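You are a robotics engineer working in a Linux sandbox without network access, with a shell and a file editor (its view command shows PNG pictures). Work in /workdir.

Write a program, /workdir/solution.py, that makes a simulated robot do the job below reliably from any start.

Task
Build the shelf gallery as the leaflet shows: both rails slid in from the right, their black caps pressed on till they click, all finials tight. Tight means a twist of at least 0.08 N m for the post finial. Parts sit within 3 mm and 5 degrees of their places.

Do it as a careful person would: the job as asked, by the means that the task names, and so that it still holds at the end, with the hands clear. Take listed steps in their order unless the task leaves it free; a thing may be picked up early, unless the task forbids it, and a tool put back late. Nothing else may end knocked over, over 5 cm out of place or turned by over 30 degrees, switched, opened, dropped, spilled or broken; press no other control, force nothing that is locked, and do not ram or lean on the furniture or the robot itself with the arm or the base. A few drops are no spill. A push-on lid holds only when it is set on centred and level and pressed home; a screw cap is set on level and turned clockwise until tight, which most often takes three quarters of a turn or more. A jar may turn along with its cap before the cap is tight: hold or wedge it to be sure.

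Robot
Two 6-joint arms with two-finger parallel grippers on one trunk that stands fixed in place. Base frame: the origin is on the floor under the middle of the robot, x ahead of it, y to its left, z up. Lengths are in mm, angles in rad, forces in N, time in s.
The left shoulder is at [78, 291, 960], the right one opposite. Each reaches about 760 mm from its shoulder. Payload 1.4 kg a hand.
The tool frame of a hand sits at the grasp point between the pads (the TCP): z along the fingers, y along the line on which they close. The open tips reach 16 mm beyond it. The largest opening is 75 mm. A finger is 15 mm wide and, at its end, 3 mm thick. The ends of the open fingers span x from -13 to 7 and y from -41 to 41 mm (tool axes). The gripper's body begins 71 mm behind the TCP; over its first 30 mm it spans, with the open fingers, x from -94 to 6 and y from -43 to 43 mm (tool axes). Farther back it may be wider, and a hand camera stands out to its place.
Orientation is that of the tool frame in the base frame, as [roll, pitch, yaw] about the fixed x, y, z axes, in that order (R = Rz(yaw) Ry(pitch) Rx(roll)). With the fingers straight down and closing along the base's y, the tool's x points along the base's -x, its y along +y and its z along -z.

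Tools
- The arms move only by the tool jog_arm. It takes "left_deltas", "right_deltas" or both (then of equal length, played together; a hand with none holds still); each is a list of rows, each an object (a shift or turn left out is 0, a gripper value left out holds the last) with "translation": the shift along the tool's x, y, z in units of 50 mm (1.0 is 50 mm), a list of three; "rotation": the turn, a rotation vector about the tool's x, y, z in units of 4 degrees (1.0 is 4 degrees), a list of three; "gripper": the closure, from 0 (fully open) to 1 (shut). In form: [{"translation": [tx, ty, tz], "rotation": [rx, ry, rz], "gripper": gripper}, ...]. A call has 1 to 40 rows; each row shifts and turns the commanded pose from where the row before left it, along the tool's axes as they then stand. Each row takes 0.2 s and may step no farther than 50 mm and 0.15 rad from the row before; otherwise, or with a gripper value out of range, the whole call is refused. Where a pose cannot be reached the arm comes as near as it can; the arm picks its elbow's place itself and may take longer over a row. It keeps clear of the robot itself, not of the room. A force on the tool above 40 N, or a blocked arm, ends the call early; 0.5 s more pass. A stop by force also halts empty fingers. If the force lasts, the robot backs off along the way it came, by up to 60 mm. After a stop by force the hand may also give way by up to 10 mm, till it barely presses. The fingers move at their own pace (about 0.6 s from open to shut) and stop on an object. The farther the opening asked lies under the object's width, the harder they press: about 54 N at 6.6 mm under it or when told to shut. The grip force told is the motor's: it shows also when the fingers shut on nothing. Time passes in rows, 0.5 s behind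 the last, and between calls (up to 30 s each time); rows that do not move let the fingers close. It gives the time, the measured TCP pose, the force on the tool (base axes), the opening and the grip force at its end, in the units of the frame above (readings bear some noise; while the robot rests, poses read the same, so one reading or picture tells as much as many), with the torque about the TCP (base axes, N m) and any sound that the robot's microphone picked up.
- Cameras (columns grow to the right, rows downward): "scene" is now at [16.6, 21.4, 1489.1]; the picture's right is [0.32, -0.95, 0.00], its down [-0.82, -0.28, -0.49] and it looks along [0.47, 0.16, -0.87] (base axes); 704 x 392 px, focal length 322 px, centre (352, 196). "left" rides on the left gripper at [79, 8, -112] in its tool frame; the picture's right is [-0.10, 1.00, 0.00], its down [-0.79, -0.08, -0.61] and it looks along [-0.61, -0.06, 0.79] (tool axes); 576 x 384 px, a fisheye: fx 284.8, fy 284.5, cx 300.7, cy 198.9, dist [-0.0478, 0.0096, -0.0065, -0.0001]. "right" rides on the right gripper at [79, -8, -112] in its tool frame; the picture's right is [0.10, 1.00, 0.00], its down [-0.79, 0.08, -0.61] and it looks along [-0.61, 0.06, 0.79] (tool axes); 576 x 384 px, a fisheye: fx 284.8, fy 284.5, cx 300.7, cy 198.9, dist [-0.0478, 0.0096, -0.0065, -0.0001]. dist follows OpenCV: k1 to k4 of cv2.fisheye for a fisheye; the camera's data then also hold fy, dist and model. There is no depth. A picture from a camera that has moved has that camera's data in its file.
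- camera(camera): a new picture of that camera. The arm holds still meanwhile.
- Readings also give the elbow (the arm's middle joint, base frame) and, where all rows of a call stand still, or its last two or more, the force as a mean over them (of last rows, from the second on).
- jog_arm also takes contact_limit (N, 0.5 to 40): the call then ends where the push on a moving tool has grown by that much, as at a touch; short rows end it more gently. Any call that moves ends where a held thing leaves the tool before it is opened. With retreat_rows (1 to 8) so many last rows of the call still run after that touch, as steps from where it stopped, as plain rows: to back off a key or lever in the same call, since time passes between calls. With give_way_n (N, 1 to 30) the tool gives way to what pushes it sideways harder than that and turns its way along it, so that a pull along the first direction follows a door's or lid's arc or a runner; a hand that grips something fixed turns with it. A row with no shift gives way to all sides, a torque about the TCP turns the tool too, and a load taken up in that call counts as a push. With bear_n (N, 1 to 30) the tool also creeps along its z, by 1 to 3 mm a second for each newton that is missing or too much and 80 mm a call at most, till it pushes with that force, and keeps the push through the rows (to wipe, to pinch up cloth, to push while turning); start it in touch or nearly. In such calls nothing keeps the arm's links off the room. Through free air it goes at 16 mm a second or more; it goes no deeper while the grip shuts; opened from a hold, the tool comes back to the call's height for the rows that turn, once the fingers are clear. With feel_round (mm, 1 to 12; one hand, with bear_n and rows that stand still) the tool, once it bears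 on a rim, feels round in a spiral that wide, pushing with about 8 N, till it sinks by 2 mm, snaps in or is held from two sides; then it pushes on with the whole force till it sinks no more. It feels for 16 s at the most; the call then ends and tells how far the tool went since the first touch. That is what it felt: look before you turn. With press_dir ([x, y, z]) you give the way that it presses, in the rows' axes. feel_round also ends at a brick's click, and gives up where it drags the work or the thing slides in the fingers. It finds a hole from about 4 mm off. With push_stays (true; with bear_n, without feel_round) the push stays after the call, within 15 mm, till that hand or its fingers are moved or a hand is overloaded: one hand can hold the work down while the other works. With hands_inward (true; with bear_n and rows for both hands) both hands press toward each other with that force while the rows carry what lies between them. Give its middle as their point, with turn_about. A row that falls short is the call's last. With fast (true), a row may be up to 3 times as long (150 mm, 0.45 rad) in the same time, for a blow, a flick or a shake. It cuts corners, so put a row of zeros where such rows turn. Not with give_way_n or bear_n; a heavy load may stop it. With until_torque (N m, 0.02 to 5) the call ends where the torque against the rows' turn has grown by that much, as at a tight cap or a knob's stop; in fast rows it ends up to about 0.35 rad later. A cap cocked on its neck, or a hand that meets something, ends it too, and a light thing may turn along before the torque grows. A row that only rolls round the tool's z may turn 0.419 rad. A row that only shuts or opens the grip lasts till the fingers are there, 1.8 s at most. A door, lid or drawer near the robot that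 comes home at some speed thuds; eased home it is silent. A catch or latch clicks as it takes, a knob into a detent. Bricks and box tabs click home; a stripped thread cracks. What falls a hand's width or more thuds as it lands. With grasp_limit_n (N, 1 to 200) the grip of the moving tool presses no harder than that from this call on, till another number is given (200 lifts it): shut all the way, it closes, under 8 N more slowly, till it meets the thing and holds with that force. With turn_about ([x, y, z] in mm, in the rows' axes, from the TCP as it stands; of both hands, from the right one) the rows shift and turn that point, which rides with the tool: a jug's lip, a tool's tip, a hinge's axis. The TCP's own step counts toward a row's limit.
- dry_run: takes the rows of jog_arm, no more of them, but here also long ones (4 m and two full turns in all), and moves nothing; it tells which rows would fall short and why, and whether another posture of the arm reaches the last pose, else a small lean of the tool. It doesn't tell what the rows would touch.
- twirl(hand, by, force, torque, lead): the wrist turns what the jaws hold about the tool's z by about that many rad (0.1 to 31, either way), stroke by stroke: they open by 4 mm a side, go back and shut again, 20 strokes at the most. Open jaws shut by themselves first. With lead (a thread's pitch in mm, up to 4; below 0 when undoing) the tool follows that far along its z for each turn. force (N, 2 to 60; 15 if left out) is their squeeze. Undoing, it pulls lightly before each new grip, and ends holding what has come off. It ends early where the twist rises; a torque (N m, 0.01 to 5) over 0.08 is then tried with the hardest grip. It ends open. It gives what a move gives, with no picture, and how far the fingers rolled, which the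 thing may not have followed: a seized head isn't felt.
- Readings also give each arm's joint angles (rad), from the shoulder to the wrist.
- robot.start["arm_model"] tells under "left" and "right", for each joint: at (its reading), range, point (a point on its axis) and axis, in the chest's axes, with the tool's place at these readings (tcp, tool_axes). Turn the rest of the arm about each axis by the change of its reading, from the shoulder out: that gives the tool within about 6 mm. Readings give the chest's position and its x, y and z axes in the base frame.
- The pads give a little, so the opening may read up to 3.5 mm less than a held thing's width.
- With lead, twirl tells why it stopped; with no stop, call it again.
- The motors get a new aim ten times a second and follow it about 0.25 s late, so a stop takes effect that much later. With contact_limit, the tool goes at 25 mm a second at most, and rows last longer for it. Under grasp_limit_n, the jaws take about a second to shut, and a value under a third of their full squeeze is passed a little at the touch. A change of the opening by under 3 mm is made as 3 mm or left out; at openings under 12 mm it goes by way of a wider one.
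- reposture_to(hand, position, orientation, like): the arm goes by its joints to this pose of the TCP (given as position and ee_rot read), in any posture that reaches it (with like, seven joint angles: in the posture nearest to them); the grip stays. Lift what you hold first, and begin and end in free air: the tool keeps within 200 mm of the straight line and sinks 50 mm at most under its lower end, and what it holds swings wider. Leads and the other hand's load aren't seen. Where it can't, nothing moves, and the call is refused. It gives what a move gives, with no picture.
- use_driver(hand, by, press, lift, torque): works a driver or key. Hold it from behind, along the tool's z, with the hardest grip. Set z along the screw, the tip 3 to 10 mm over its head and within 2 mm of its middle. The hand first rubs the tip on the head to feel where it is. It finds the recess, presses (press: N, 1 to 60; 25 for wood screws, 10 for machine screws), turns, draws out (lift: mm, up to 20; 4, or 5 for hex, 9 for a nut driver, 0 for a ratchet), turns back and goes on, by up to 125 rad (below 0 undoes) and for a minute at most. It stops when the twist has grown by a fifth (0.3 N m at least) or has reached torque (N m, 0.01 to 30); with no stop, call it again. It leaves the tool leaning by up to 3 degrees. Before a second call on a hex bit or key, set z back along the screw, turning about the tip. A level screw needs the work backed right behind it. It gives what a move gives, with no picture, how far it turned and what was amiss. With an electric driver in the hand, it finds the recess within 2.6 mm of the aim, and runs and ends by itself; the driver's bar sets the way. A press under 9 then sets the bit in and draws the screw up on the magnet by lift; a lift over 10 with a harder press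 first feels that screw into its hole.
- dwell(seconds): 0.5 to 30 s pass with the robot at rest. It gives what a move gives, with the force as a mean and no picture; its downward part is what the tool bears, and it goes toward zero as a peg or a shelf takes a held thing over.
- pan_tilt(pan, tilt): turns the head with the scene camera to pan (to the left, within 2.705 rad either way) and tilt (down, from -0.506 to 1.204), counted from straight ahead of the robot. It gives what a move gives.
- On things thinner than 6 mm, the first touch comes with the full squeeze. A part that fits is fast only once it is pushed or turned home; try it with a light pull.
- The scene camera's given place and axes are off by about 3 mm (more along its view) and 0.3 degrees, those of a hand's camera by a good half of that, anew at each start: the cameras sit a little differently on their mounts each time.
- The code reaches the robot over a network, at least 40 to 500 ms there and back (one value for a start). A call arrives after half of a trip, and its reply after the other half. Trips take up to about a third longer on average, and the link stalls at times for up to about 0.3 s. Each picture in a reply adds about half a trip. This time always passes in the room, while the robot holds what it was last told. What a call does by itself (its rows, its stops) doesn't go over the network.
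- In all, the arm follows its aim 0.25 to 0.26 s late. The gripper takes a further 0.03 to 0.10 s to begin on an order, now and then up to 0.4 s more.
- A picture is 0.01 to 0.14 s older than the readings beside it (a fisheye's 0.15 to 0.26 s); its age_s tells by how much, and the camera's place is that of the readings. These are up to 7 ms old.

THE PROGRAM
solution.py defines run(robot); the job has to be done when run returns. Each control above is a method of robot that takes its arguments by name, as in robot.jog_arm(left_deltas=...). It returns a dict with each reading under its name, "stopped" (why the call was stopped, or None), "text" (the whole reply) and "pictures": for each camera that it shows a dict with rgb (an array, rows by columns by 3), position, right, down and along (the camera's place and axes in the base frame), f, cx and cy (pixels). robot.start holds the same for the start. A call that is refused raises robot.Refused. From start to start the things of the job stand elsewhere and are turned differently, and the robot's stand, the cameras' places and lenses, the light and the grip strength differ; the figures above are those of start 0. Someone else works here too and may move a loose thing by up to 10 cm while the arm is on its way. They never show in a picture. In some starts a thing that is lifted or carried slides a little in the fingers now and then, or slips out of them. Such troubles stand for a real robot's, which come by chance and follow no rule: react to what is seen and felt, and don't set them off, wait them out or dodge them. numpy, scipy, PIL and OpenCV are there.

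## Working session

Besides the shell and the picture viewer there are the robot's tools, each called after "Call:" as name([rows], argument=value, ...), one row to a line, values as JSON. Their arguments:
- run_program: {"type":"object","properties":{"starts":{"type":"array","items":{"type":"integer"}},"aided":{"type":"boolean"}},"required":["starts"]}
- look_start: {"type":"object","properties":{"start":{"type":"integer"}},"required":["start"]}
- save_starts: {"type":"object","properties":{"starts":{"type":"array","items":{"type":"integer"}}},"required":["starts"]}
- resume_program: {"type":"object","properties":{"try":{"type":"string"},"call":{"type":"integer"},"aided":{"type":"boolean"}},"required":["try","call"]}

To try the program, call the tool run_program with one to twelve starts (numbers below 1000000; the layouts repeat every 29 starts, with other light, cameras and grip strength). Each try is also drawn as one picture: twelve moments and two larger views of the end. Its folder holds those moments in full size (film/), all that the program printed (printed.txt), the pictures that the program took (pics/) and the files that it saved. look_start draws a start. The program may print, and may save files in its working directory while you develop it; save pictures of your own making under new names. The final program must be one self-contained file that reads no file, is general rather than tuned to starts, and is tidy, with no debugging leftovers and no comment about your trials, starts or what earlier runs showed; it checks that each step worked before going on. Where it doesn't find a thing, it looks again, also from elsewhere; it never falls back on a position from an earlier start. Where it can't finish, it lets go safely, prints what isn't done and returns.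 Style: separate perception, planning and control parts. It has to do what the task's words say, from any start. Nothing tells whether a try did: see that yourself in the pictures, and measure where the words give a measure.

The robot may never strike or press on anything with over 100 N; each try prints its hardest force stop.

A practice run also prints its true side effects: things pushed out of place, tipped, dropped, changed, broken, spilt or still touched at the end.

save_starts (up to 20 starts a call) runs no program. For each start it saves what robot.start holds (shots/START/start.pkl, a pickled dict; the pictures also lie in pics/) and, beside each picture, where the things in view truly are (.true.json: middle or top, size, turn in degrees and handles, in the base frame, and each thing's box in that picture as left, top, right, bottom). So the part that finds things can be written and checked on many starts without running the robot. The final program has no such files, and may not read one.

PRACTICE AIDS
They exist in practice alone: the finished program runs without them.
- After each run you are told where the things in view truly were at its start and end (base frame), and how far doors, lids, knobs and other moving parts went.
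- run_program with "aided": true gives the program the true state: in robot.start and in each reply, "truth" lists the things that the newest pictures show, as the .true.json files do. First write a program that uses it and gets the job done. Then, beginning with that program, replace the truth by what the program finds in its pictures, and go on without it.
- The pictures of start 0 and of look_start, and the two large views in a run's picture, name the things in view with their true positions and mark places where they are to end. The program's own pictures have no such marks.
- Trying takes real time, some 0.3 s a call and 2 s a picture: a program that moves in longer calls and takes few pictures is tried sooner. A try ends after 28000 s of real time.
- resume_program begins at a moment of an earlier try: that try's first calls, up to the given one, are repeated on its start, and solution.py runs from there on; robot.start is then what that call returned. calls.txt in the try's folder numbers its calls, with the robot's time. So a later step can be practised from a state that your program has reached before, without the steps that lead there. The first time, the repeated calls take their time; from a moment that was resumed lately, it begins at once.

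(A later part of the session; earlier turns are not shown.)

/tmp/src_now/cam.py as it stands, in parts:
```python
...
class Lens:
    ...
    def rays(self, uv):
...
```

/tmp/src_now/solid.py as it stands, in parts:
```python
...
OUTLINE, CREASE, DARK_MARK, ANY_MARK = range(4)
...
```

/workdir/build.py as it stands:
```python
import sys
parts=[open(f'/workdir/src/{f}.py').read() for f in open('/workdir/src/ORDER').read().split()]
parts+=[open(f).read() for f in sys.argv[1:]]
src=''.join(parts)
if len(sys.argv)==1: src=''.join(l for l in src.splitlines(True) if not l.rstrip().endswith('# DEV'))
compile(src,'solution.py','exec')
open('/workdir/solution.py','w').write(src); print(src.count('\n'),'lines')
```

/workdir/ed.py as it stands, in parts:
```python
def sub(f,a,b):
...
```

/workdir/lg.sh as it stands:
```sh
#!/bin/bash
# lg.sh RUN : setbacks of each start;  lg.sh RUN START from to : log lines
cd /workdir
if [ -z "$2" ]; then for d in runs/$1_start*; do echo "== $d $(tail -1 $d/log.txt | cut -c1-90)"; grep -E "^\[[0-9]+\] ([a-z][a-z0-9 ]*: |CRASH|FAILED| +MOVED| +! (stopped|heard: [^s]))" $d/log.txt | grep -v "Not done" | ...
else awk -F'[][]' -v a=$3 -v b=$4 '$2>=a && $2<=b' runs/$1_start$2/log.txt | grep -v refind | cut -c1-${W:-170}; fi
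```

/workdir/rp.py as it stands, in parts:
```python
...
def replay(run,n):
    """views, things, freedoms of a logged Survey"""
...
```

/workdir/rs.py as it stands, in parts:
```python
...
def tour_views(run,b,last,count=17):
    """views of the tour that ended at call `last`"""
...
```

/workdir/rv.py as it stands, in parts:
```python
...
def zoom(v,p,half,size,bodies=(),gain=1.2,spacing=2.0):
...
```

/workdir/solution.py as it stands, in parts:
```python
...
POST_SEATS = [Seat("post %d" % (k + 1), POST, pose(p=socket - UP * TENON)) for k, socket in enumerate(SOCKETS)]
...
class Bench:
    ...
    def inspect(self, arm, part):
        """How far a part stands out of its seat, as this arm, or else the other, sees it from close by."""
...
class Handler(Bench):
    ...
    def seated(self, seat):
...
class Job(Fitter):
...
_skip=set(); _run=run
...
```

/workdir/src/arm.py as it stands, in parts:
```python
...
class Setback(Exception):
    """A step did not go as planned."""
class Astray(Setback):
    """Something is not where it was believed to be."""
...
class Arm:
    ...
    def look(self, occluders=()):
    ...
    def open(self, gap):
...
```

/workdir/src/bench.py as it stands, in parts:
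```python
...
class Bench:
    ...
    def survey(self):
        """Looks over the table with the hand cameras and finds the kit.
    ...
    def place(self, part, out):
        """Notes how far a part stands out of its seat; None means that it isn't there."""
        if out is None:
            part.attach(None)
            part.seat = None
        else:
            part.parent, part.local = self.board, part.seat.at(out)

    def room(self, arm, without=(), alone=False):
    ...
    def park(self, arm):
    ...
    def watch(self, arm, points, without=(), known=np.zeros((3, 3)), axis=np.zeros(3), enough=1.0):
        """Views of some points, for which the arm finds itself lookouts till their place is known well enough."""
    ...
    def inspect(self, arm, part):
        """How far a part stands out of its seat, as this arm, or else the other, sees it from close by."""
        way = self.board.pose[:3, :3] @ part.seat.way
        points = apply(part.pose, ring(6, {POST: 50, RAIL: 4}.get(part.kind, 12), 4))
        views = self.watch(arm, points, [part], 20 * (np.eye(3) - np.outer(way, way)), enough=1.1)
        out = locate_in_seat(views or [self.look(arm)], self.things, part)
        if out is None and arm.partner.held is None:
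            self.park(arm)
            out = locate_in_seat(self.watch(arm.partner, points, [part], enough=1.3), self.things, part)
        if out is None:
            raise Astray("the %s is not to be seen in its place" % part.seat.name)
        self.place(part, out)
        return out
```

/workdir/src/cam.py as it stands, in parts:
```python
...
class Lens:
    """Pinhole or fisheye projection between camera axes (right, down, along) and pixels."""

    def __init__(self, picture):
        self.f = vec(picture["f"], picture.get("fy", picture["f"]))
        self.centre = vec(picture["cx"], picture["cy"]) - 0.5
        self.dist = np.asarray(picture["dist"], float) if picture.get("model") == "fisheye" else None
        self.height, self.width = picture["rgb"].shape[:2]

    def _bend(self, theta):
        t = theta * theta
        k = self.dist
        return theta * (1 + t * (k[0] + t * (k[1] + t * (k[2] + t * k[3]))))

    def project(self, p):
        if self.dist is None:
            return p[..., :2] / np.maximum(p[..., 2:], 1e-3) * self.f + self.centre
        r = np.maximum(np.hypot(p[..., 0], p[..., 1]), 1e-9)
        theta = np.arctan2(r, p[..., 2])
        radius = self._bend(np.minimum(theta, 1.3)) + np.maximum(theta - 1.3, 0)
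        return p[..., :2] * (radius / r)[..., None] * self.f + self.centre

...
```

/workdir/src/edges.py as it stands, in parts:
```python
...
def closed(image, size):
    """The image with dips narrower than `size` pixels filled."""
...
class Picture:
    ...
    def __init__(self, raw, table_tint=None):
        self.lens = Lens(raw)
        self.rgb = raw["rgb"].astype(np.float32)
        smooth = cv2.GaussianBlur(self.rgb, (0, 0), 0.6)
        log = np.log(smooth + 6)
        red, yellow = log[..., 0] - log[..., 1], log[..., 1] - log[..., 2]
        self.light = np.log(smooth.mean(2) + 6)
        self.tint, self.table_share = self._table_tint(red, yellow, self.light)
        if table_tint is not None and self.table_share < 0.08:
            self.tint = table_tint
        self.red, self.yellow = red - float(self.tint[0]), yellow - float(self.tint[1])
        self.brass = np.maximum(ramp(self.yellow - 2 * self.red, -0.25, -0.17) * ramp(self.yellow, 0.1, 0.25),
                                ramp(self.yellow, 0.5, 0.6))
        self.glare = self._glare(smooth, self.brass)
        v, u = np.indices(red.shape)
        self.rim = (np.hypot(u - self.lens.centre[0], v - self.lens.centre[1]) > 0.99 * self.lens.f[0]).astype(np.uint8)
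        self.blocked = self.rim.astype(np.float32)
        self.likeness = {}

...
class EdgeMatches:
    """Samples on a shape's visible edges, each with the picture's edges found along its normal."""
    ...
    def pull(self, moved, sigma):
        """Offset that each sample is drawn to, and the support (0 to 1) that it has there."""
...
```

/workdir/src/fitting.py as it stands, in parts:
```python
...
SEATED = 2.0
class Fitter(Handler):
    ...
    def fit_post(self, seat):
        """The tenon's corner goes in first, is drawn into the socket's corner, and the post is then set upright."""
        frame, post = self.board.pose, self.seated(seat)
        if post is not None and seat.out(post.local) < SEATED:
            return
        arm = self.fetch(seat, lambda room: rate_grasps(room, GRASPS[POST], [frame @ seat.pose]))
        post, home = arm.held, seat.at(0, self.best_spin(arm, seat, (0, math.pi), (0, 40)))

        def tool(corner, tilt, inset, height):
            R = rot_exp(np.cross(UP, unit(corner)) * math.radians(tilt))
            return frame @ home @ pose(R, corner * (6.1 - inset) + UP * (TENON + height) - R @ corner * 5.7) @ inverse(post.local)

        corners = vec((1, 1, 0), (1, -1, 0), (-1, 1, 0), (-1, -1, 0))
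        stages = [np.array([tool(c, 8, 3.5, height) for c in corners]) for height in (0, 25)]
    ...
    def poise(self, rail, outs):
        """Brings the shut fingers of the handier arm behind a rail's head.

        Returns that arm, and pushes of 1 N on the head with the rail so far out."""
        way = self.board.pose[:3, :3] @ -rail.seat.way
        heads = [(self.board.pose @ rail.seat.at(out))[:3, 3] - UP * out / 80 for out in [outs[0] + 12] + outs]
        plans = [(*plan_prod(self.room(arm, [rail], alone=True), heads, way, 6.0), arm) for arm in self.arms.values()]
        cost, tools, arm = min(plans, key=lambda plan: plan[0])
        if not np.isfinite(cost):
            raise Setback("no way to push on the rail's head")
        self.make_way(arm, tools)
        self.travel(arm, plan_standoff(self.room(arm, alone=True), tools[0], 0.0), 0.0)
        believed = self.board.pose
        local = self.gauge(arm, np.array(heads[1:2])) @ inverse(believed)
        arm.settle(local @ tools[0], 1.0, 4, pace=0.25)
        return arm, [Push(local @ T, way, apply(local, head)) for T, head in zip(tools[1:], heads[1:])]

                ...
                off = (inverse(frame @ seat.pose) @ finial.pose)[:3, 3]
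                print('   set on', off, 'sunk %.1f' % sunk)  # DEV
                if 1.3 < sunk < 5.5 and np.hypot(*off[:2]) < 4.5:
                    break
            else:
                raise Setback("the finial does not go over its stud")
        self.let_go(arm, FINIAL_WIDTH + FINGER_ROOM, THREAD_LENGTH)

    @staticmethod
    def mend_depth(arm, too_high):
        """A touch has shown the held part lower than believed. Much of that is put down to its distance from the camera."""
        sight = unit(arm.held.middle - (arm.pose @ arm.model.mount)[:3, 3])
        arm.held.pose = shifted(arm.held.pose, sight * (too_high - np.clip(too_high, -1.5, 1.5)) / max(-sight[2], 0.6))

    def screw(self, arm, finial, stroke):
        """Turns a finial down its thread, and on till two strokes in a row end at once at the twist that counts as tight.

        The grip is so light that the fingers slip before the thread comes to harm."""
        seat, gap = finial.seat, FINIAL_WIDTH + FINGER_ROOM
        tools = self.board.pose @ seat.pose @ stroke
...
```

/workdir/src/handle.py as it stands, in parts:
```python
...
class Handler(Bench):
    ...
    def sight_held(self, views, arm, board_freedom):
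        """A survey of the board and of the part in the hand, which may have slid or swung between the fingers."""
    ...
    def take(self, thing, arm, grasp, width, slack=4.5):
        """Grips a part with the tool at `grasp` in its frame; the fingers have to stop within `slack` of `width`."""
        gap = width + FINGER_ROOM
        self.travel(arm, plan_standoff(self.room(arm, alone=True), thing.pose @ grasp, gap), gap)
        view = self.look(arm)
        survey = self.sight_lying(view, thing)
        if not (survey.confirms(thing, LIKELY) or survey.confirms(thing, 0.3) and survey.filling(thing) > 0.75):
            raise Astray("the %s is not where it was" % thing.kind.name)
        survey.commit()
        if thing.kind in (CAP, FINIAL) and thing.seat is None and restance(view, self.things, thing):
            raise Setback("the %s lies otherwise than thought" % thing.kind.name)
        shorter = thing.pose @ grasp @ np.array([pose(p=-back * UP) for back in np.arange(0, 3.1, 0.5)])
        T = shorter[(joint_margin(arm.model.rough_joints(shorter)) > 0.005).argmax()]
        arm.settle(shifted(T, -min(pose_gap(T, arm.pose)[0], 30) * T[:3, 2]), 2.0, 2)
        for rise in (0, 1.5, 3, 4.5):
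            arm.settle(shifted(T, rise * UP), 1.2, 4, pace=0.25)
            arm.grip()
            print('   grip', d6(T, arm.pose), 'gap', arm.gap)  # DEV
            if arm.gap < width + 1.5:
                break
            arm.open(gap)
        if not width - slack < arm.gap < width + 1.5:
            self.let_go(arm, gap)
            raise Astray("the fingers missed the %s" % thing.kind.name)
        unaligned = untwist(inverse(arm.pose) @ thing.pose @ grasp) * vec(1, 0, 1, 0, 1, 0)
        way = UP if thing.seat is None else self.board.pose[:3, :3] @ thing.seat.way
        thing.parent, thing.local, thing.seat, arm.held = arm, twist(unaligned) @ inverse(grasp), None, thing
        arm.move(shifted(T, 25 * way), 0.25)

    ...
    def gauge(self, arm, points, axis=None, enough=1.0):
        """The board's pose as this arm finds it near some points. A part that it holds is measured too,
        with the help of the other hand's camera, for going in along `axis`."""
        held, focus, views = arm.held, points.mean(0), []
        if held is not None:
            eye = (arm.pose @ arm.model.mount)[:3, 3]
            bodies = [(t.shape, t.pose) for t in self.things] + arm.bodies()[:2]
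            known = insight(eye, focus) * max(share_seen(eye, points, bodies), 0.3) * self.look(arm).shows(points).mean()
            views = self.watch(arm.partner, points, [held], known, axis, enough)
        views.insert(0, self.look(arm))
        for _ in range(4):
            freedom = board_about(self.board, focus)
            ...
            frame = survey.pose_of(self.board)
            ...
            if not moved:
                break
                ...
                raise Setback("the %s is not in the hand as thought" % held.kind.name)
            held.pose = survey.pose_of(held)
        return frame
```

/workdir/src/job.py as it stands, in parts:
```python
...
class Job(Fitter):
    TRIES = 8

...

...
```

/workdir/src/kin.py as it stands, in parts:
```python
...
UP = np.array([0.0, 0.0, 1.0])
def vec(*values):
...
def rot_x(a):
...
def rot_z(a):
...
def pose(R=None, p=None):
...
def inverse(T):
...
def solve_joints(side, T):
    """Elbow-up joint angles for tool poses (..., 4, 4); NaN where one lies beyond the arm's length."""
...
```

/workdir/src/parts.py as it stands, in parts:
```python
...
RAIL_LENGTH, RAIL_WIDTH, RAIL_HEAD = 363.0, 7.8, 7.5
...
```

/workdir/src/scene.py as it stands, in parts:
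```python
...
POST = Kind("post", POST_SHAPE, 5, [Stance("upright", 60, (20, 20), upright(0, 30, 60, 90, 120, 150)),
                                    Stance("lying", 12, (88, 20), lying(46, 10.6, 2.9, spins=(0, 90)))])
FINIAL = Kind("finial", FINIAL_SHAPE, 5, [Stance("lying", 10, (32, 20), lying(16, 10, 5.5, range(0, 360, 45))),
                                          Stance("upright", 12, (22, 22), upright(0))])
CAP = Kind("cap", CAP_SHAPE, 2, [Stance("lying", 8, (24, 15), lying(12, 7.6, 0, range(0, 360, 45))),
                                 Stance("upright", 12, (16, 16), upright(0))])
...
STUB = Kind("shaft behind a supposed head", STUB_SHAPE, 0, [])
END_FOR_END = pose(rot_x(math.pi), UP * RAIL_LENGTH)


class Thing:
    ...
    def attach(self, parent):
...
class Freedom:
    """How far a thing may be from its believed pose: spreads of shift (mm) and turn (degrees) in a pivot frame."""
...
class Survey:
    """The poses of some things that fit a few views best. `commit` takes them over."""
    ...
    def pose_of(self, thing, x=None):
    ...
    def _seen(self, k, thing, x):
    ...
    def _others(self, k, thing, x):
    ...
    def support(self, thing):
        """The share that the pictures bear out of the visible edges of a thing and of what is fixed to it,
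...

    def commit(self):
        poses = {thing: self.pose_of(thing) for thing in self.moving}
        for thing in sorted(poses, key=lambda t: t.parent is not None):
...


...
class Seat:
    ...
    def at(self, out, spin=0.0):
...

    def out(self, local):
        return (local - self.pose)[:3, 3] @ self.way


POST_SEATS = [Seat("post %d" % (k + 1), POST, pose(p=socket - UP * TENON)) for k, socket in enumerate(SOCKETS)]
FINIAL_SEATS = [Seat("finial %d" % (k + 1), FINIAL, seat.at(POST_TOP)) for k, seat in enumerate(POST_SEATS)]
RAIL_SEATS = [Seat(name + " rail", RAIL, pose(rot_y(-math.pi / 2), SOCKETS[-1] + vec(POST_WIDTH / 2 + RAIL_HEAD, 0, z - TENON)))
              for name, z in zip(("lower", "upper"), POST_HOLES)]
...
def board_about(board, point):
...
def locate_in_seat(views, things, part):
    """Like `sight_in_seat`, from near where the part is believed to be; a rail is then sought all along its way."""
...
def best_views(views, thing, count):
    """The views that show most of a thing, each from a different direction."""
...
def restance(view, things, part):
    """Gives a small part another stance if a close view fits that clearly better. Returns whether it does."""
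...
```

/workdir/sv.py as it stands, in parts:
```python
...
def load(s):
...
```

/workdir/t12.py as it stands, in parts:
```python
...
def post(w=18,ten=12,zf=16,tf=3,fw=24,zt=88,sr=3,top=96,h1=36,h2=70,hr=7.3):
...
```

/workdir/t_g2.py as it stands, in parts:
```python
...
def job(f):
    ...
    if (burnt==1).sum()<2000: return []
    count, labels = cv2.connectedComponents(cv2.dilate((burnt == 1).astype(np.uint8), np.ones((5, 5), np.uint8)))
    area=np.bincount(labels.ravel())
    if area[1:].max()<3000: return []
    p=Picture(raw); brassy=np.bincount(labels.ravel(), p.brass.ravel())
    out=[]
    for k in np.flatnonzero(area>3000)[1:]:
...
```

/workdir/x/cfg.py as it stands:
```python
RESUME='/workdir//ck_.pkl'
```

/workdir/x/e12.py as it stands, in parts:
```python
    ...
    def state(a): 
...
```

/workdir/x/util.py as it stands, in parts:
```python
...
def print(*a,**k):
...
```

View /workdir/v/a.png

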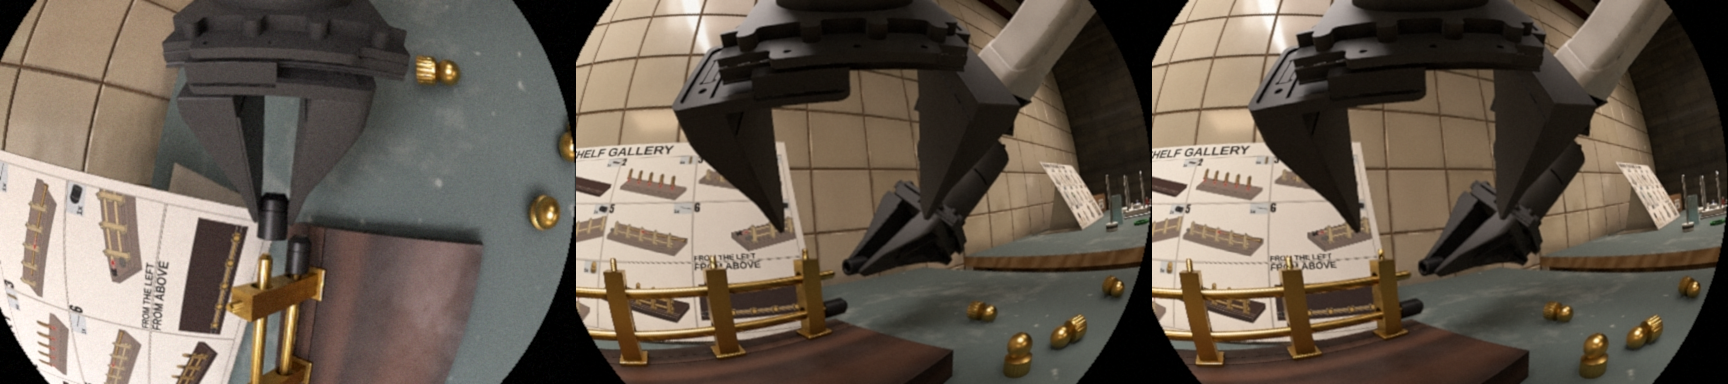

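```bash
cd /workdir && cp -r src src_bak8 && cat ed.py && grep -n "Lens(\|Picture(" src/*.py && python - <<'E'
from ed import *
sub('cam','''    """Pinhole or fisheye projection between camera axes (right, down, along) and pixels."""

    def __init__(self, picture):
        self.f = vec(picture["f"], picture.get("fy", picture["f"]))
        self.centre = vec(picture["cx"], picture["cy"]) - 0.5
        self.dist = np.asarray(picture["dist"], float) if picture.get("model") == "fisheye" else None
''','''    """Fisheye projection between camera axes (right, down, along) and pixels."""

    def __init__(self, picture):
        self.f = vec(picture["f"], picture["fy"])
        self.centre = vec(picture["cx"], picture["cy"]) - 0.5
        self.dist = vec(*picture["dist"])
''')
sub('cam','''        if self.dist is None:
            return p[..., :2] / np.maximum(p[..., 2:], 1e-3) * self.f + self.centre
''','')
sub('cam','''        if self.dist is None:
            d = np.concatenate([m, np.ones(m.shape[:-1] + (1,))], -1)
            return d / np.linalg.norm(d, axis=-1, keepdims=True)
''','')
sub('edges','''        self.glare = self._glare(smooth, self.brass)
''','''        self.glare = self._glare(smooth, -vec(raw["right"], raw["down"], raw["along"]) @ UP)
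''')
sub('edges','''    @staticmethod
    def _glare(smooth, brass):
        """Bright spots amid brass, and small burnt-out patches that border on it."""
''','''    def _glare(self, smooth, downward):
        """Bright spots amid brass, and burnt-out patches that border on it.

        These are small, except where a level face is seen from right above."""
''')
sub('edges','''        count, labels = cv2.connectedComponents(cv2.dilate((burnt == 1).astype(np.uint8), np.ones((5, 5), np.uint8)))
        area, brassy = np.bincount(labels.ravel()), np.bincount(labels.ravel(), brass.ravel())
        patches = (np.arange(count) > 0) & (area < 4000) & (brassy > 0.03 * area)
        return np.maximum(bright * closed(brass, 21), burnt * patches[labels])
''','''        cores = cv2.dilate((burnt == 1).astype(np.uint8), np.ones((5, 5), np.uint8))
        _, labels, stats, middles = cv2.connectedComponentsWithStats(cores)
        area, brassy = stats[:, cv2.CC_STAT_AREA], np.bincount(labels.ravel(), self.brass.ravel())
        from_above = self.lens.rays(middles) @ downward > 0.93
        patches = np.where(from_above, (area < 12000) & (brassy > 0.005 * area), (area < 4000) & (brassy > 0.03 * area))
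        return np.maximum(bright * closed(self.brass, 21), burnt * cores * patches[labels])
''')
sub('scene','''END_FOR_END = pose(rot_x(math.pi), UP * RAIL_LENGTH)
''','''END_FOR_END, QUARTER_TURN = pose(rot_x(math.pi), UP * RAIL_LENGTH), pose(rot_z(math.pi / 2))
''')
sub('scene','''    def commit(self):
''','''    def mend_spin(self, part):
        """Gives a post a quarter turn if its holes are seen in the faces thought plain. Returns whether it does."""
        def holes(k, turn):
            T, others = self._seen(k, part, self.fit.x) @ turn, self._others(k, part, self.fit.x)
            matches = EdgeMatches(self.views[k].picture, part.shape, T, others, 2.5)
            return (matches.pull(np.zeros(len(matches.uv)), 1.0)[1] - 0.4) @ (matches.kinds == ANY_MARK)

        if part.kind is not POST or sum(holes(k, QUARTER_TURN) - holes(k, np.eye(4)) for k, t in self.pairs if t is part) < 3:
            return False
        part.local = part.local @ QUARTER_TURN
        return True

    def commit(self):
''')
sub('scene','''    def out(self, local):
        return (local - self.pose)[:3, 3] @ self.way
''','''    def out(self, local):
        return (local - self.pose)[:3, 3] @ self.way

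    def spin(self, local):
        """A quarter turn for a post that has its holes across the board, else none."""
        return math.pi / 2 if self.kind is POST and abs(local[0, 0]) < 0.7 else 0.0
''')
sub('scene','''seat.at(out))
        probe.parent = board''','''seat.at(out, seat.spin(part.local)))
        probe.parent = board''')
sub('scene','''    survey.commit()
    merit = survey.merit(thing)
''','''    survey.commit()
    survey.mend_spin(thing)
    merit = survey.merit(thing)
''')
sub('bench','''            part.parent, part.local = self.board, part.seat.at(out)
''','''            part.attach(self.board)
            part.local = part.seat.at(out, part.seat.spin(part.local))
''')
sub('bench','''        views = self.watch(arm, points, [part], 20 * (np.eye(3) - np.outer(way, way)), enough=1.1)
        out = locate_in_seat(views or [self.look(arm)], self.things, part)
        if out is None and arm.partner.held is None:
            self.park(arm)
            out = locate_in_seat(self.watch(arm.partner, points, [part], enough=1.3), self.things, part)
        if out is None:
            raise Astray("the %s is not to be seen in its place" % part.seat.name)
        self.place(part, out)
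        return out
''','''        views = self.watch(arm, points, [part], 20 * (np.eye(3) - np.outer(way, way)), enough=1.1) or [self.look(arm)]
        out = locate_in_seat(views, self.things, part)
        if out is None and arm.partner.held is None:
            self.park(arm)
            views = self.watch(arm.partner, points, [part], enough=1.3)
            out = locate_in_seat(views, self.things, part)
        if out is None:
            raise Astray("the %s is not to be seen in its place" % part.seat.name)
        self.place(part, out)
        if part.kind is POST and Survey(views, [board_about(self.board, part.middle)], self.things).mend_spin(part):
            raise Setback("the post has its holes the wrong way")
        return out
''')
sub('handle','''        if thing.kind in (CAP, FINIAL) and thing.seat is None and restance(view, self.things, thing):
''','''        if survey.mend_spin(thing) or thing.kind in (CAP, FINIAL) and thing.seat is None and restance(view, self.things, thing):
''')
sub('handle','''            held.pose = survey.pose_of(held)
''','''            held.pose = survey.pose_of(held)
            if survey.mend_spin(held):
                raise Setback("the post is held with its holes the wrong way")
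''')
sub('fitting','''        if post is not None and seat.out(post.local) < SEATED:
            return
''','''        if post is not None and seat.out(post.local) < SEATED and not seat.spin(post.local):
            return
''')
sub('job','TRIES = 8','TRIES = 10')
E
python build.py; sed -n 1,130p src/grasp.py
```

```text
def sub(f,a,b):
    f=f if '/' in f else 'src/'+f+'.py'
    s=open(f).read(); assert s.count(a)==1,(f,a,s.count(a)); open(f,'w').write(s.replace(a,b))
src/calib.py:44:        self.picture, self.occluders = Picture(raw, table_tint), list(occluders)
src/edges.py:19:        self.lens = Lens(raw)
2801 lines


# ----------------------------------------------------------------------------
# Planning: grasps, and chains of grasps that bring a part to its place
# ----------------------------------------------------------------------------
class Grasps:
    """Tool poses in a part's frame: for each grasp, its copies under the part's symmetry."""

    def __init__(self, entries, spins):
        self.spins = np.radians(spins)
        self.tools = np.array([pose(rot_z(a)) for a in self.spins]) @ np.array([entry[0] for entry in entries])[:, None]
        self.widths, self.costs = (np.array([entry[k] for entry in entries]) for k in (1, 2))


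def across(height, pitch, depth, spin=0):
    """The fingers close across the axis at `height`, with that point `depth` beyond the TCP."""
    return pose(tool_down(math.radians(spin), math.radians(pitch)), UP * height) @ pose(p=-UP * depth)


def astride(height, pitch, overlap):
    """Like `across`, with the fingertips reaching `overlap` past the axis where the pitch allows."""
    axis = across(height, pitch, 0)[2, :3]
    past = unit(UP - axis * axis[2])
    return across(height, pitch, np.clip(((FINGERTIPS @ past).max() - overlap) / max(past[2], 0.05), 6, 16))


def over_post(pitch):
    """Across a finial, with the fingertips just clear of the post under it."""
    T = across(0, pitch, 9.5)
    return shifted(T, UP * (3.5 - apply(T, FINGERTIPS)[:, 2].min()))


def end_to_end(middle, depth, flip):
    return pose(tool_axes(vec(1, 0, 0), UP * flip), vec(-depth, 0, middle))


FINGERTIPS = np.array([(x, y, 16.0) for x in (-4.4, 6.5) for y in (-3, 3)])
ALL_ROUND = range(0, 360, 8)
GRASPS = {
    POST: Grasps([(across(height, pitch, depth, spin), POST_WIDTH, cost) for spin in (0, 90) for pitch in range(-138, 139, 6)
                  for height, depth, cost in ((64, 0, 0.0), (76, 0, 0.3), (66, 8, 0.6), (80, 10, 2.0))], (0, 180)),
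    FINIAL: Grasps([(across(8, pitch, depth), FINIAL_WIDTH, cost) for pitch in range(-150, 151, 6)
                    for depth, cost in ((5, 0.0), (9.5, 0.5))] +
                   [(end_to_end(16, 9, flip), 31.8, 2.0) for flip in (1, -1)], ALL_ROUND),
    CAP: Grasps([(astride(height, pitch, 4.3), 15.2, cost) for pitch in range(-174, 181, 6)
                 for height, cost in ((11, 0.0), (14, 0.5))] +
                [(end_to_end(12, 10, flip), CAP_LENGTH, 2.0) for flip in (1, -1)], ALL_ROUND),
    RAIL: Grasps([(astride(height, side * pitch, overlap), RAIL_WIDTH, cost + extra) for side in (1, -1) for pitch in range(48, 133, 7)
                  for height, cost in ((150, 0.0), (176, 0.7), (120, 1.0)) for overlap, extra in ((10, 0), (4, 1))],
                 ALL_ROUND)}
HOLDING = Grasps([(astride(middle + aside, side * pitch, 8), RAIL_WIDTH, 0.0) for middle in (55.5, 135.5) for aside in (-16, -8, 8, 16)
                  for side in (1, -1) for pitch in range(69, 112, 7)], ALL_ROUND)
TURNING = Grasps([(over_post(pitch), FINIAL_WIDTH, 0.0) for pitch in range(-60, 79, 6)], ALL_ROUND)
FINGER_ROOM = 16.0
APPROACH = 35.0
HOP_COST = 4.0


def with_approach(tools):
    """Tool poses (..., 4, 4), those from which the fingers close in on them, and those a little above."""
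    back, above = tools.copy(), tools.copy()
    back[..., :3, 3] -= APPROACH * tools[..., :3, 2]
    above[..., 2, 3] += 20
    return [tools, back, above]


def rate_tools(room, stages, gap, reserve=1.0):
    """Cost of taking the tool through stages (each n poses); inf where less than the reserve of room is left."""
    margin = np.min([joint_margin(room.model.rough_joints(tools)) for tools in stages], axis=0)
    cost = np.full(len(margin), np.inf)
    index, clear = np.flatnonzero(margin > 0.025 * reserve), np.inf
    for tools in stages:
        if len(index):
            clear = np.minimum(clear, room.hand_clearance(tools[index], gap))
            index, clear = index[clear > 3 * reserve], clear[clear > 3 * reserve]
    if len(index):
        axes = stages[0][index, :3, :3]
        cost[index] = (4 * ramp(margin[index], 0.3, 0) ** 2 + 4 * ramp(clear, 12, 3) ** 2 +
                       1.5 * (1 + axes[:, 2, 2]) + 4 * axes[:, 2, 1] ** 2)
        for T in room.shunned:
            near = np.linalg.norm(stages[0][index, :3, 3] - T[:3, 3], axis=1) < 120
            cost[index] += near * ramp((axes * T[:3, :3]).sum((1, 2)), 2.6, 2.95)
    return cost


def rate_grasps(room, grasps, poses, stages=with_approach):
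    """Cost of each grasp's copies, for a part that passes through the poses."""
    cost = np.full(grasps.tools.shape[:2], np.inf)
    tools = poses[0] @ grasps.tools
    for width in np.unique(grasps.widths):
        mask = (grasps.widths == width)[:, None] & (tools[..., 2, 2] < -0.1)
        passed = stages(tools[mask]) + [T @ grasps.tools[mask] for T in poses[1:]]
        cost[mask] = rate_tools(room, passed, width + FINGER_ROOM)
    return cost


class Hop:
    """One arm takes a part with the tool at `grasp` in the part's frame, and brings the part to `target`."""

    def __init__(self, side, grasp, width, target, stance, cost):
        self.side, self.grasp, self.width, self.target, self.stance, self.cost = side, grasp, width, target, stance, cost


def plan_hop(rooms, thing, goal_costs, resting_places):
    """The first hop of the cheapest chain to the goal, or None.

    `goal_costs` holds each arm's costs of the grasps there; `resting_places()` yields (pose, stance) pairs."""
    grasps = GRASPS[thing.kind]
    here = {side: rate_grasps(room, grasps, [thing.pose]) for side, room in rooms.items()}
    nowhere = np.full(grasps.tools.shape[:2], np.inf)
    places = [(thing.pose, thing.stance), (None, None)]
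    costs = [[here[side].min(1) for side in rooms], [goal_costs.get(side, nowhere).min(1) for side in rooms]]
    if np.min(np.sum(costs, axis=0) + grasps.costs) > 1.5 * HOP_COST:
        for T, stance in resting_places():
            places.append((T, stance))
            costs.append([rate_grasps(room, grasps, [T]).min(1) for room in rooms.values()])
    costs = np.array(costs) + grasps.costs / 2
    edges = np.array([(one + costs).min((1, 2)) for one in costs]) + HOP_COST
    edges[:, 2:] += [1.5 * (stance.name == "upright" and thing.kind is POST) for _, stance in places[2:]]
    total, following = dijkstra(edges.T, indices=1, return_predecessors=True)
    if not np.isfinite(total[0]):
        return None
    arm, grasp = np.unravel_index((costs[0] + costs[following[0]]).argmin(), costs[0].shape)
    side = list(rooms)[arm]
    return Hop(side, grasps.tools[grasp, here[side][grasp].argmin()], grasps.widths[grasp], *places[following[0]], total[0])


STAGING_AIMS = [(370, 0), (330, 170), (330, -170), (450, 330), (450, -330)]
```

```bash
cd /workdir && python - <<'E'
from ed import *
sub('edges','burnt * cores * patches[labels]','burnt * patches[labels]')
E
python build.py; cat rs.py dev.py; ls shots/25 shots/25/pics; python - <<'E'
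import json
print(json.load(open('/workdir/shots/25/pics/000_scene.true.json'))[:3] if True else '')
E
```

```text
2801 lines
from rp import *
import builtins,re; P=builtins.print
def tour_views(run,b,last,count=17):
    """views of the tour that ended at call `last`"""
    pics=sorted((int(f.split('/')[-1].split('_')[0]),f) for f in glob.glob(f'/workdir/runs/{run}/pics/*.png'))
    first=[int(l.split()[0]) for l in open(f'/workdir/runs/{run}/calls.txt') if l.strip().endswith('camera') and int(l.split()[0])<=last][-count:]
    V=[]; off=pics[3][0]-3 if pics[3][0]<10 else 0
    cams=[int(l.split()[0]) for l in open(f'/workdir/runs/{run}/calls.txt') if l.strip().endswith('camera')]
    for c,(n,f) in zip(cams,pics[3:]):
        if c in first:
            sd='left' if 'left' in f.split('/')[-1] else 'right'; raw=loadpic(f)
            V.append(View(raw,b.arms[sd].model,solve_joints(sd,reported_camera_pose(raw)@inverse(CAMERA_MOUNT[sd])),75,b.arms[sd].table_tint))
    return V
import sys,json,pickle,glob,os
import numpy as np, cv2
from PIL import Image
np.set_printoptions(precision=3,suppress=True,linewidth=170)
ORDER=open('/workdir/src/ORDER').read().split()
for f in ORDER:
    exec(compile(open(f'/workdir/src/{f}.py').read(),f'/workdir/src/{f}.py','exec'))
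def loadpic(path):
    p=json.load(open(path[:-4]+'.json')); p['rgb']=np.array(Image.open(path).convert('RGB')); return p
def boxedges(sx,sy,z0,z1,cx=0,cy=0):
    c=[(cx-sx/2,cy-sy/2),(cx+sx/2,cy-sy/2),(cx+sx/2,cy+sy/2),(cx-sx/2,cy+sy/2)]
    E=[]
    for i in range(4):
        a,b=c[i],c[(i+1)%4]
        E+=[((*a,z0),(*b,z0)),((*a,z1),(*b,z1)),((*a,z0),(*a,z1))]
    return np.array(E,float)
def drawedges(img,lens,C,E,s,col=(0,255,0)):
    for a,b in E:
        P=np.linspace(a,b,20); uv=lens.project(apply(inverse(C),P))
        cv2.polylines(img,[np.round(((uv+.5)*s-.5)*16).astype(np.int32)],False,col,1,cv2.LINE_AA,4)
def big(p,s): return cv2.resize(p['rgb'],None,fx=s,fy=s,interpolation=cv2.INTER_CUBIC)
def tile(ims,cols,out):
    h=max(i.shape[0] for i in ims);w=max(i.shape[1] for i in ims)
    W=np.zeros((h*((len(ims)+cols-1)//cols),w*cols,3),np.uint8)
    for k,i in enumerate(ims): W[(k//cols)*h:(k//cols)*h+i.shape[0],(k%cols)*w:(k%cols)*w+i.shape[1]]=i
    Image.fromarray(W).save(out)
def drawfit(img,m,T,s,found=True):
    uv=m.lens.project(apply(T,m.points)); sup=m.pull(m.moved(T),1.0)[1]
    for p,k,w in zip(uv,m.kinds,sup):
        c=(0,255,0) if w>0.4 else ((255,255,0) if w>0.15 else (255,0,0))
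        if k!=0: c=(0,200,255) if w>0.4 else ((255,0,255))
        cv2.circle(img,tuple(np.round(((p+.5)*s-.5)*16).astype(int)),14,c,-1,cv2.LINE_AA,4)
def reported_camera_pose(picture):
    axes = np.column_stack([picture["right"], picture["down"], picture["along"]])
    u, _, vt = np.linalg.svd(axes)
    return pose(u @ vt, picture["position"])

def joints_from_reading(side, reading):
    q = np.asarray(reading, float)
    s = 1.0 if side == "right" else -1.0
    return vec(s * q[0], q[1], q[3], q[4], s * (q[5] - math.pi / 2), s * q[6])
shots/25:
pics
start.pkl

shots/25/pics:
000_left.json
000_left.png
000_left.true.json
000_right.json
000_right.png
000_right.true.json
000_scene.json
000_scene.png
000_scene.true.jsonTraceback (most recent call last):
  File "<stdin>", line 2, in <module>
KeyError: slice(None, 3, None)
```

```bash
cd /workdir && cat > t_spin.py <<'E'
from rs import *
from multiprocessing import Pool
def job(run):
    ck=min(glob.glob(f'runs/{run}/ck_*.pkl'),key=lambda f:int(f.split('ck_')[1][:-4])); n=int(ck.split('ck_')[1][:-4])
    b=state(run,f'ck_{n}.pkl'); V=tour_views(run,b,n); out=[]
    for p in [t for t in b.things if t.kind is POST]:
        s=Survey(best_views(V,p,4),[Freedom(p,(5,5,1.5),(1.5,1.5,6))],[t for t in b.things if t is not p],(10,6,3.5,2.5),5.0)
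        def holes(k, turn):
            T, others = s._seen(k, p, s.fit.x) @ turn, s._others(k, p, s.fit.x)
            m = EdgeMatches(s.views[k].picture, p.shape, T, others, 2.5)
            return (m.pull(np.zeros(len(m.uv)), 1.0)[1] - 0.4) @ (m.kinds == ANY_MARK)
        out.append('%s%.0f'%('L' if p.stance.name=='lying' else '',sum(holes(k,QUARTER_TURN)-holes(k,np.eye(4)) for k,t in s.pairs if t is p)))
    return run,out
if __name__=='__main__':
    runs=[os.path.basename(d) for r in sys.argv[1:] for d in sorted(glob.glob(f'runs/{r}_start*'))]
    with Pool(2) as Q:
        for r in Q.map(job,runs): P(r[0],*r[1])
E
time python t_spin.py 060 054 053 051; cat > t_g.py <<'E'
from rp import *
import builtins
for run,n in [('060_start171',k) for k in (34,41,48,55,62,69,76)]+[('060_start170',26),('060_start148',32),('060_start148',38)]:
    V,T,F,a=replay(run,n); s=Survey(V,F,T,(12,6,3.5,2.5))
    builtins.print(n,[np.round(s.support(f.thing),2) for f in F],s.mend_spin(F[-1].thing))
E
python t_g.py
```

```text
060_start148 -24 -34 -31 -19 -46
060_start152 L-59 -53 -68 -54 -32
060_start154 -34 -63 -59 -65 -65
060_start159 -71 -55 -38 -46 -62
060_start167 -33 -48 -50 -61 -57
060_start170 L10 -56 -43 -42 -41
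060_start171 -34 L-51 -39 -50 -54
054_start117 -58 -40 -53 -61 -62
054_start127 -39 -44 -52 -63 -54
054_start128 11 -26 -50 -40 -42
054_start133 -52 -37 -57 -25 -28
054_start134 -33 -43 -40 -44 -17
054_start135 -41 -33 -57 -50 -65
054_start142 -32 L-51 -30 -38 -42
053_start116 -51 -25 -55 -75 -31
053_start119 -27 -41 -22 -43 -52
053_start121 -53 -26 -36 -44 -35
053_start129 -30 -54 -51 -33 -42
053_start136 L-46 -36 L-26 -57 -43
053_start139 -39 -24 -48 -49 -22
053_start143 -76 -28 -57 -53 -57
051_start115 -42 -55 -37 -56 -61
051_start62 -43 -43 -59 -34 -44
051_start64 -30 -44 -46 -60 -53
051_start66 -48 -28 -23 -48 -68
051_start68 -68 -58 -56 -29 -55
051_start74 -32 -48 -42 -50 -37
051_start84 -33 L-55 -50 -62 -32
34 [array([  0.8, 102.6])] False
41 [array([  0.8, 101. ])] False
48 [array([ 0.8, 99.9])] False
55 [array([ 0.8, 99.3])] False
62 [array([ 0.8, 99.4])] False
69 [array([ 0.8, 99.3])] False
76 [array([ 0.8, 98. ])] False
26 [array([ 0.8, 87. ])] True
32 [array([  0.7, 154.2]), array([ 0.9, 30.7])] False
38 [array([  0.7, 152.7]), array([ 0.9, 29.7])] False
real	0m19.418s
user	0m30.446s
sys	0m2.088s
```

```bash
cd /workdir && ./lg.sh 054 128 0 420 | grep "take post\|SURVEY\|sight_lying\|post [0-9]:\|DONE post\|MOVED" | cut -c1-170; cat > t_g6.py <<'E'
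from rs import *
run='054_start128'
ck=min(glob.glob(f'runs/{run}/ck_*.pkl'),key=lambda f:int(f.split('ck_')[1][:-4])); n=int(ck.split('ck_')[1][:-4])
b=state(run,f'ck_{n}.pkl'); V=tour_views(run,b,n); p=[t for t in b.things if t.kind is POST][0]
P(p.middle,math.degrees(math.atan2(p.pose[1,0],p.pose[0,0])))
Image.fromarray(np.hstack([zoom(v,p.middle,60,300,[(p.shape,p.pose)]) for v in best_views(V,p,4)])).save('v/a.png')
E
python t_g6.py
```

```text
[36] SURVEY {'board': 1, 'post holder': 1, 'rail rest': 1, 'cap rest': 1, 'rail': 2, 'post': 5, 'finial': 5, 'cap': 2} board [403.9 147.2] -91.6
[40]     #5 sight_lying r finial 0.82/39 [-3.8 -0.2 -0.6 -0.1  0.1 -0.7] cams
[129] SURVEY {'board': 1, 'post holder': 1, 'rail rest': 1, 'cap rest': 1, 'rail': 2, 'post': 5, 'finial': 5, 'cap': 2} board [404.1 148.5] -91.4
[129]   take post upright [344.7 602.5 778.5] left lean 0 (np.float64(16.0),)
[133]     #12 sight_lying l post 0.77/66 [-0.4  0.4 -0.1  0.3  0.4  1. ] cams
[166] DONE post 5 t=261 TRUE [-0.2 -1.2  0.4] yaw 0 tilt 0 board [408.0, 150.0]
[166]   take post upright [263.1 323.2 778.1] left lean 0 (np.float64(16.0),)
[171]     #17 sight_lying l post 0.83/57 [ 0.1  1.  -0.4  0.3 -0.1 -1.3] cams
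[202] DONE post 4 t=327 TRUE [-0.2 -0.6  0.4] yaw 0 tilt 0 board [408.0, 150.0]
[202]   take post upright [238.3 518.2 778.9] left lean 1 (np.float64(16.0),)
[206]     #22 sight_lying l post 0.84/67 [ 1.4 -1.4 -0.1 -0.1 -0.  -0.5] cams
[234] DONE post 3 t=382 TRUE [-0.2 -1.   0.4] yaw 0 tilt 0 board [408.0, 150.0]
[234]   take post upright [199.9 325.9 778.7] left lean 12 (np.float64(16.0),)
[238]     #27 sight_lying l post 0.86/46 [-0.9 -0.2  0.3  0.  -0.1  0.4] cams
[268] DONE post 2 t=447 TRUE [-0.2 -0.4  0.4] yaw 0 tilt 0 board [408.0, 150.0]
[268]   take post upright [598.3 341.3 777. ] left lean 24 (np.float64(16.0),)
[272]     #32 sight_lying l post 0.76/90 [ 1.  -0.4 -0.6 -0.  -0.2  0.7] cams
[304] DONE post 1 t=510 TRUE [-0.2  0.2  0.4] yaw 0 tilt 0 board [408.0, 150.0]
[308]     #37 sight_lying r rail 0.62/138 [ 0.6 -0.  -0.7 -0.   0.1 -0.5] cams
[394]     #53 sight_lying l cap 0.91/26 [ 1.3  0.1  0.2 -0.   0.   0.9] cams
[200.  326.1 778. ] 26.996737774916287
```

View /workdir/v/a.png

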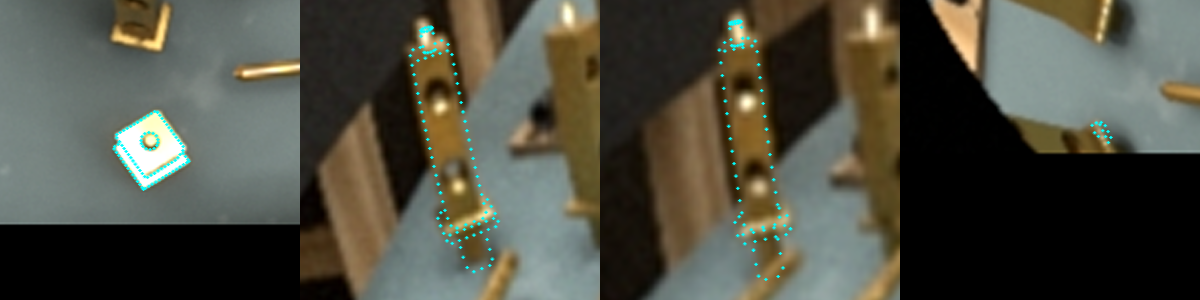

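```bash
cd /workdir
cat b.sh bx.sh; cat > x/extra.py <<'E'

def EXTRA(robot):
    fin=Job.finish; first=[True]
    def fin3(s,seat):
        if seat is POST_SEATS[4] and first[0]:
            first[0]=False; _skip.discard(seat); s.fast.discard(seat)
            try: s.inspect(s.arms['left'],s.seated(seat))
            except Setback as e: print('got',e)
        if seat.kind is not POST: return False
        return fin(s,seat)
    Job.finish=fin3
E
./bx.sh 060_start170 224 || true; tail -3 solution.py | cut -c1-200; grep -n "^RESUME" solution.py
```

```text
#!/bin/bash
# b.sh [runs/NNN_startS call]
cd /workdir; echo "RESUME='/workdir/$1/ck_$2.pkl'" > x/cfg.py; python build.py x/util.py x/cfg.py
#!/bin/bash
cd /workdir; echo "RESUME='/workdir/$1/ck_$2.pkl'" > x/cfg.py; python build.py x/util.py x/cfg.py x/extra.py
2970 lines
        if seat.kind is not POST: return False
        return fin(s,seat)
    Job.finish=fin3
2959:RESUME='/workdir/060_start170/ck_224.pkl'
```

```bash
cd /workdir && ./bx.sh runs/060_start170 224
```

```text
2970 lines
```

Call:
resume_program(try="060_start170", call=224, aided=true)

```text
start 170: the program ran to its end; ended at 595 s after 66 calls; force stops 0; side effects: none; picture: runs/061_start170/film.png
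truly, at the start (base frame, mm): oak shelf board middle [556.0, 264.0, 742.0], turned 101.0 degrees; gallery post middle [379.0, 594.0, 778.0], turned -28.0 degrees; gallery post middle [511.0, 707.0, 740.0], turned -143.0 degrees; gallery post middle [692.0, 505.0, 778.0], turned -21.0 degrees; gallery post middle [339.0, 318.0, 778.0], turned -55.0 degrees; gallery post middle [379.0, 521.0, 778.0], turned 92.0 degrees; gallery rail middle [350.0, 103.0, 750.0], turned -179.0 degrees; gallery rail middle [400.0, 104.0, 750.0], turned -179.0 degrees; post finial middle [489.0, -88.0, 740.0], turned 68.0 degrees; post finial middle [453.0, -143.0, 740.0], turned -156.0 degrees; post finial middle [489.0, -202.0, 740.0], turned 90.0 degrees; post finial middle [492.0, 8.0, 740.0], turned 52.0 degrees; post finial middle [571.0, -40.0, 740.0], turned -57.0 degrees; rail end cap middle [349.0, 419.0, 746.0], turned -158.0 degrees; rail end cap middle [396.0, 438.0, 746.0], turned -158.0 degrees; end cap rest middle [373.0, 429.0, 735.0], turned -68.0 degrees
truly, at the end (base frame, mm): oak shelf board middle [555.0, 264.0, 742.0], turned 102.0 degrees; gallery post middle [616.0, 194.0, 785.0], turned -78.0 degrees; gallery post middle [567.0, 430.0, 785.0], turned -79.0 degrees; gallery post middle [583.0, 351.0, 785.0], turned -77.0 degrees; gallery post middle [599.0, 273.0, 785.0], turned -79.0 degrees; gallery post middle [632.0, 117.0, 785.0], turned 102.0 degrees; gallery rail middle [350.0, 103.0, 750.0], turned -179.0 degrees; gallery rail middle [400.0, 104.0, 750.0], turned -179.0 degrees; post finial middle [489.0, -88.0, 740.0], turned 68.0 degrees; post finial middle [453.0, -143.0, 740.0], turned -156.0 degrees; post finial middle [489.0, -202.0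, 740.0], turned 90.0 degrees; post finial middle [492.0, 8.0, 740.0], turned 52.0 degrees; post finial middle [571.0, -40.0, 740.0], turned -57.0 degrees; rail end cap middle [349.0, 419.0, 746.0], turned -158.0 degrees; rail end cap middle [396.0, 438.0, 746.0], turned -158.0 degrees; end cap rest middle [373.0, 429.0, 735.0], turned -68.0 degrees
[290] Not done: lower rail, cap of the lower rail, upper rail, cap of the upper rail, finial 1, finial 2, finial 3, finial 4, finial 5
```

```bash
cd /workdir; ./lg.sh 061 170 0 2000 | grep -v "head_evidence\|sight_in_seat\|# lags" | cut -c1-170 | head -60
```

```text
[228]     #4 inspect l board 0.84/433 [-0.4  0.1  0.2  0.2  0.2  0.1] cams
[228] got the post has its holes the wrong way
[228]   take post lying [570.4 429.5 784.7] left lean 18 (np.float64(16.0),)
[232]     #5 sight_lying l post 0.83/74 [ 1.3 -0.4  0.   0.2 -0.2 -0.3] cams
[236]    grip [-0.2 -0.3  0.1 -0.1  0.1 -0.1] gap 15.7
[247]   set down post upright [398.2 345.3 777.6]
[247]   take post upright [398.2 345.3 777.6] left lean 18 (np.float64(16.0),)
[251]     #6 sight_lying l post 0.87/67 [0.8 3.1 0.3 0.2 0.1 0.1] cams
[255]    grip [ 1.   0.   1.4 -0.2 -0.2 -0.3] gap 15.7
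[267]     #7 sight_held l board 0.82/760 [-0.3 -1.6  0.6  0.1  0.4  0. ] post 0.79/110 [ 0.3 -0.  -3.  -0.3 -0.5  0.1] cams 1.7
[267]     # held err [ 1.   1.8 -1. ]
[272]    post in [2.  0.9 2.2 0.2 0.4 0. ]
[273]    post [ 0.6  0.7  2.   0.2 -0.  -0. ]
[280]     #11 inspect l board 0.81/446 [ 1.4  0.7  1.4  0.4  0.3 -0.1] cams
[280]   inspect post 5 0.1 TRUE [-0.1 -1.3  0.4] yaw -1 tilt 0 board [555.0, 264.0]
[280] DONE post 5 t=576 TRUE [-0.1 -1.3  0.4] yaw -1 tilt 0 board [555.0, 264.0]
[290] Not done: lower rail, cap of the lower rail, upper rail, cap of the upper rail, finial 1, finial 2, finial 3, finial 4, finial 5
```

```bash
cd /workdir && cat > x/extra.py <<'E'

def EXTRA(robot):
    fin=Job.finish; job=[None]
    def fin3(s,seat):
        job[0]=s
        if seat.kind is FINIAL: return False
        return fin(s,seat)
    Job.finish=fin3; Job.TRIES=2
    def wrapm(name):
        f=getattr(Arm,name)
        def g(s,*a,**k):
            r=f(s,*a,**k)
            if s.held is not None and s.held.kind is CAP and s.held.seat is not None:
                b=job[0].board.pose; loc=(inverse(b@s.held.seat.pose)@s.held.pose)[:3,3]
                print('     .',name,'cap at',loc,'q',np.degrees(s.q),'aim-q',np.degrees(solve_joints(s.side,s.aim)-s.q),'F',s.force@b[:3,:3],r)
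                if name in('settle','press','feel','draw'):
                    v=job[0].look(s); sv=job[0].sight_held([v],s,board_about(job[0].board,s.held.middle))
                    print('     seen',(inverse(sv.pose_of(job[0].board)@s.held.seat.pose)@sv.pose_of(s.held))[:3,3])
            return r
        setattr(Arm,name,g)
    for n in ('glide','settle','press','feel','draw'): wrapm(n)
E
./bx.sh runs/060_start167 489
```

```text
2980 lines
```

Call:
resume_program(try="060_start167", call=489, aided=true)

```text
start 167: the program ran to its end; ended at 1403 s after 95 calls; force stops 0; side effects: none; picture: runs/062_start167/film.png
truly, at the start (base frame, mm): oak shelf board middle [574.0, 31.0, 742.0], turned 105.0 degrees; gallery post middle [290.0, 211.0, 778.0], turned -145.0 degrees; gallery post middle [298.0, 468.0, 778.0], turned 143.0 degrees; gallery post middle [400.0, 472.0, 778.0], turned 16.0 degrees; gallery post middle [435.0, 357.0, 778.0], turned 142.0 degrees; gallery post middle [365.0, 218.0, 778.0], turned 33.0 degrees; gallery rail middle [313.0, -44.0, 750.0], turned 176.0 degrees; gallery rail middle [363.0, -47.0, 750.0], turned 176.0 degrees; post finial middle [432.0, -222.0, 740.0], turned -176.0 degrees; post finial middle [492.0, -265.0, 740.0], turned 59.0 degrees; post finial middle [603.0, -285.0, 740.0], turned -173.0 degrees; post finial middle [510.0, -213.0, 746.0], turned 98.0 degrees; post finial middle [472.0, -382.0, 740.0], turned 143.0 degrees; rail end cap middle [332.0, 286.0, 746.0], turned -173.0 degrees; rail end cap middle [381.0, 292.0, 746.0], turned -173.0 degrees; rail rest middle [339.0, -49.0, 740.0], turned -94.0 degrees
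truly, at the end (base frame, mm): oak shelf board middle [570.0, 28.0, 742.0], turned 103.0 degrees; gallery post middle [650.0, -117.0, 785.0], turned 103.0 degrees; gallery post middle [595.0, 115.0, 785.0], turned 103.0 degrees; gallery post middle [577.0, 193.0, 785.0], turned -77.0 degrees; gallery post middle [613.0, 38.0, 785.0], turned 103.0 degrees; gallery post middle [632.0, -40.0, 785.0], turned -76.0 degrees; gallery rail middle [614.0, 33.0, 775.0], turned 13.0 degrees; gallery rail middle [615.0, 32.0, 807.0], turned -167.0 degrees; post finial middle [432.0, -222.0, 740.0], turned -176.0 degrees; post finial middle [492.0, -265.0, 740.0], turned 59.0 degrees; post finial middle [603.0, -285.0, 740.0], turned -173.0 degrees; post finial middle [510.0, -213.0, 746.0], turned 98.0 degrees; post finial middle [472.0, -382.0, 740.0], turned 143.0 degrees; rail end cap middle [656.0, -141.0, 807.0], turned 13.0 degrees; rail end cap middle [655.0, -141.0, 775.0], turned 13.0 degrees; end cap rest middle [356.0, 289.0, 735.0], turned -82.0 degrees
[584] Not done: finial 1, finial 2, finial 3, finial 4, finial 5
```

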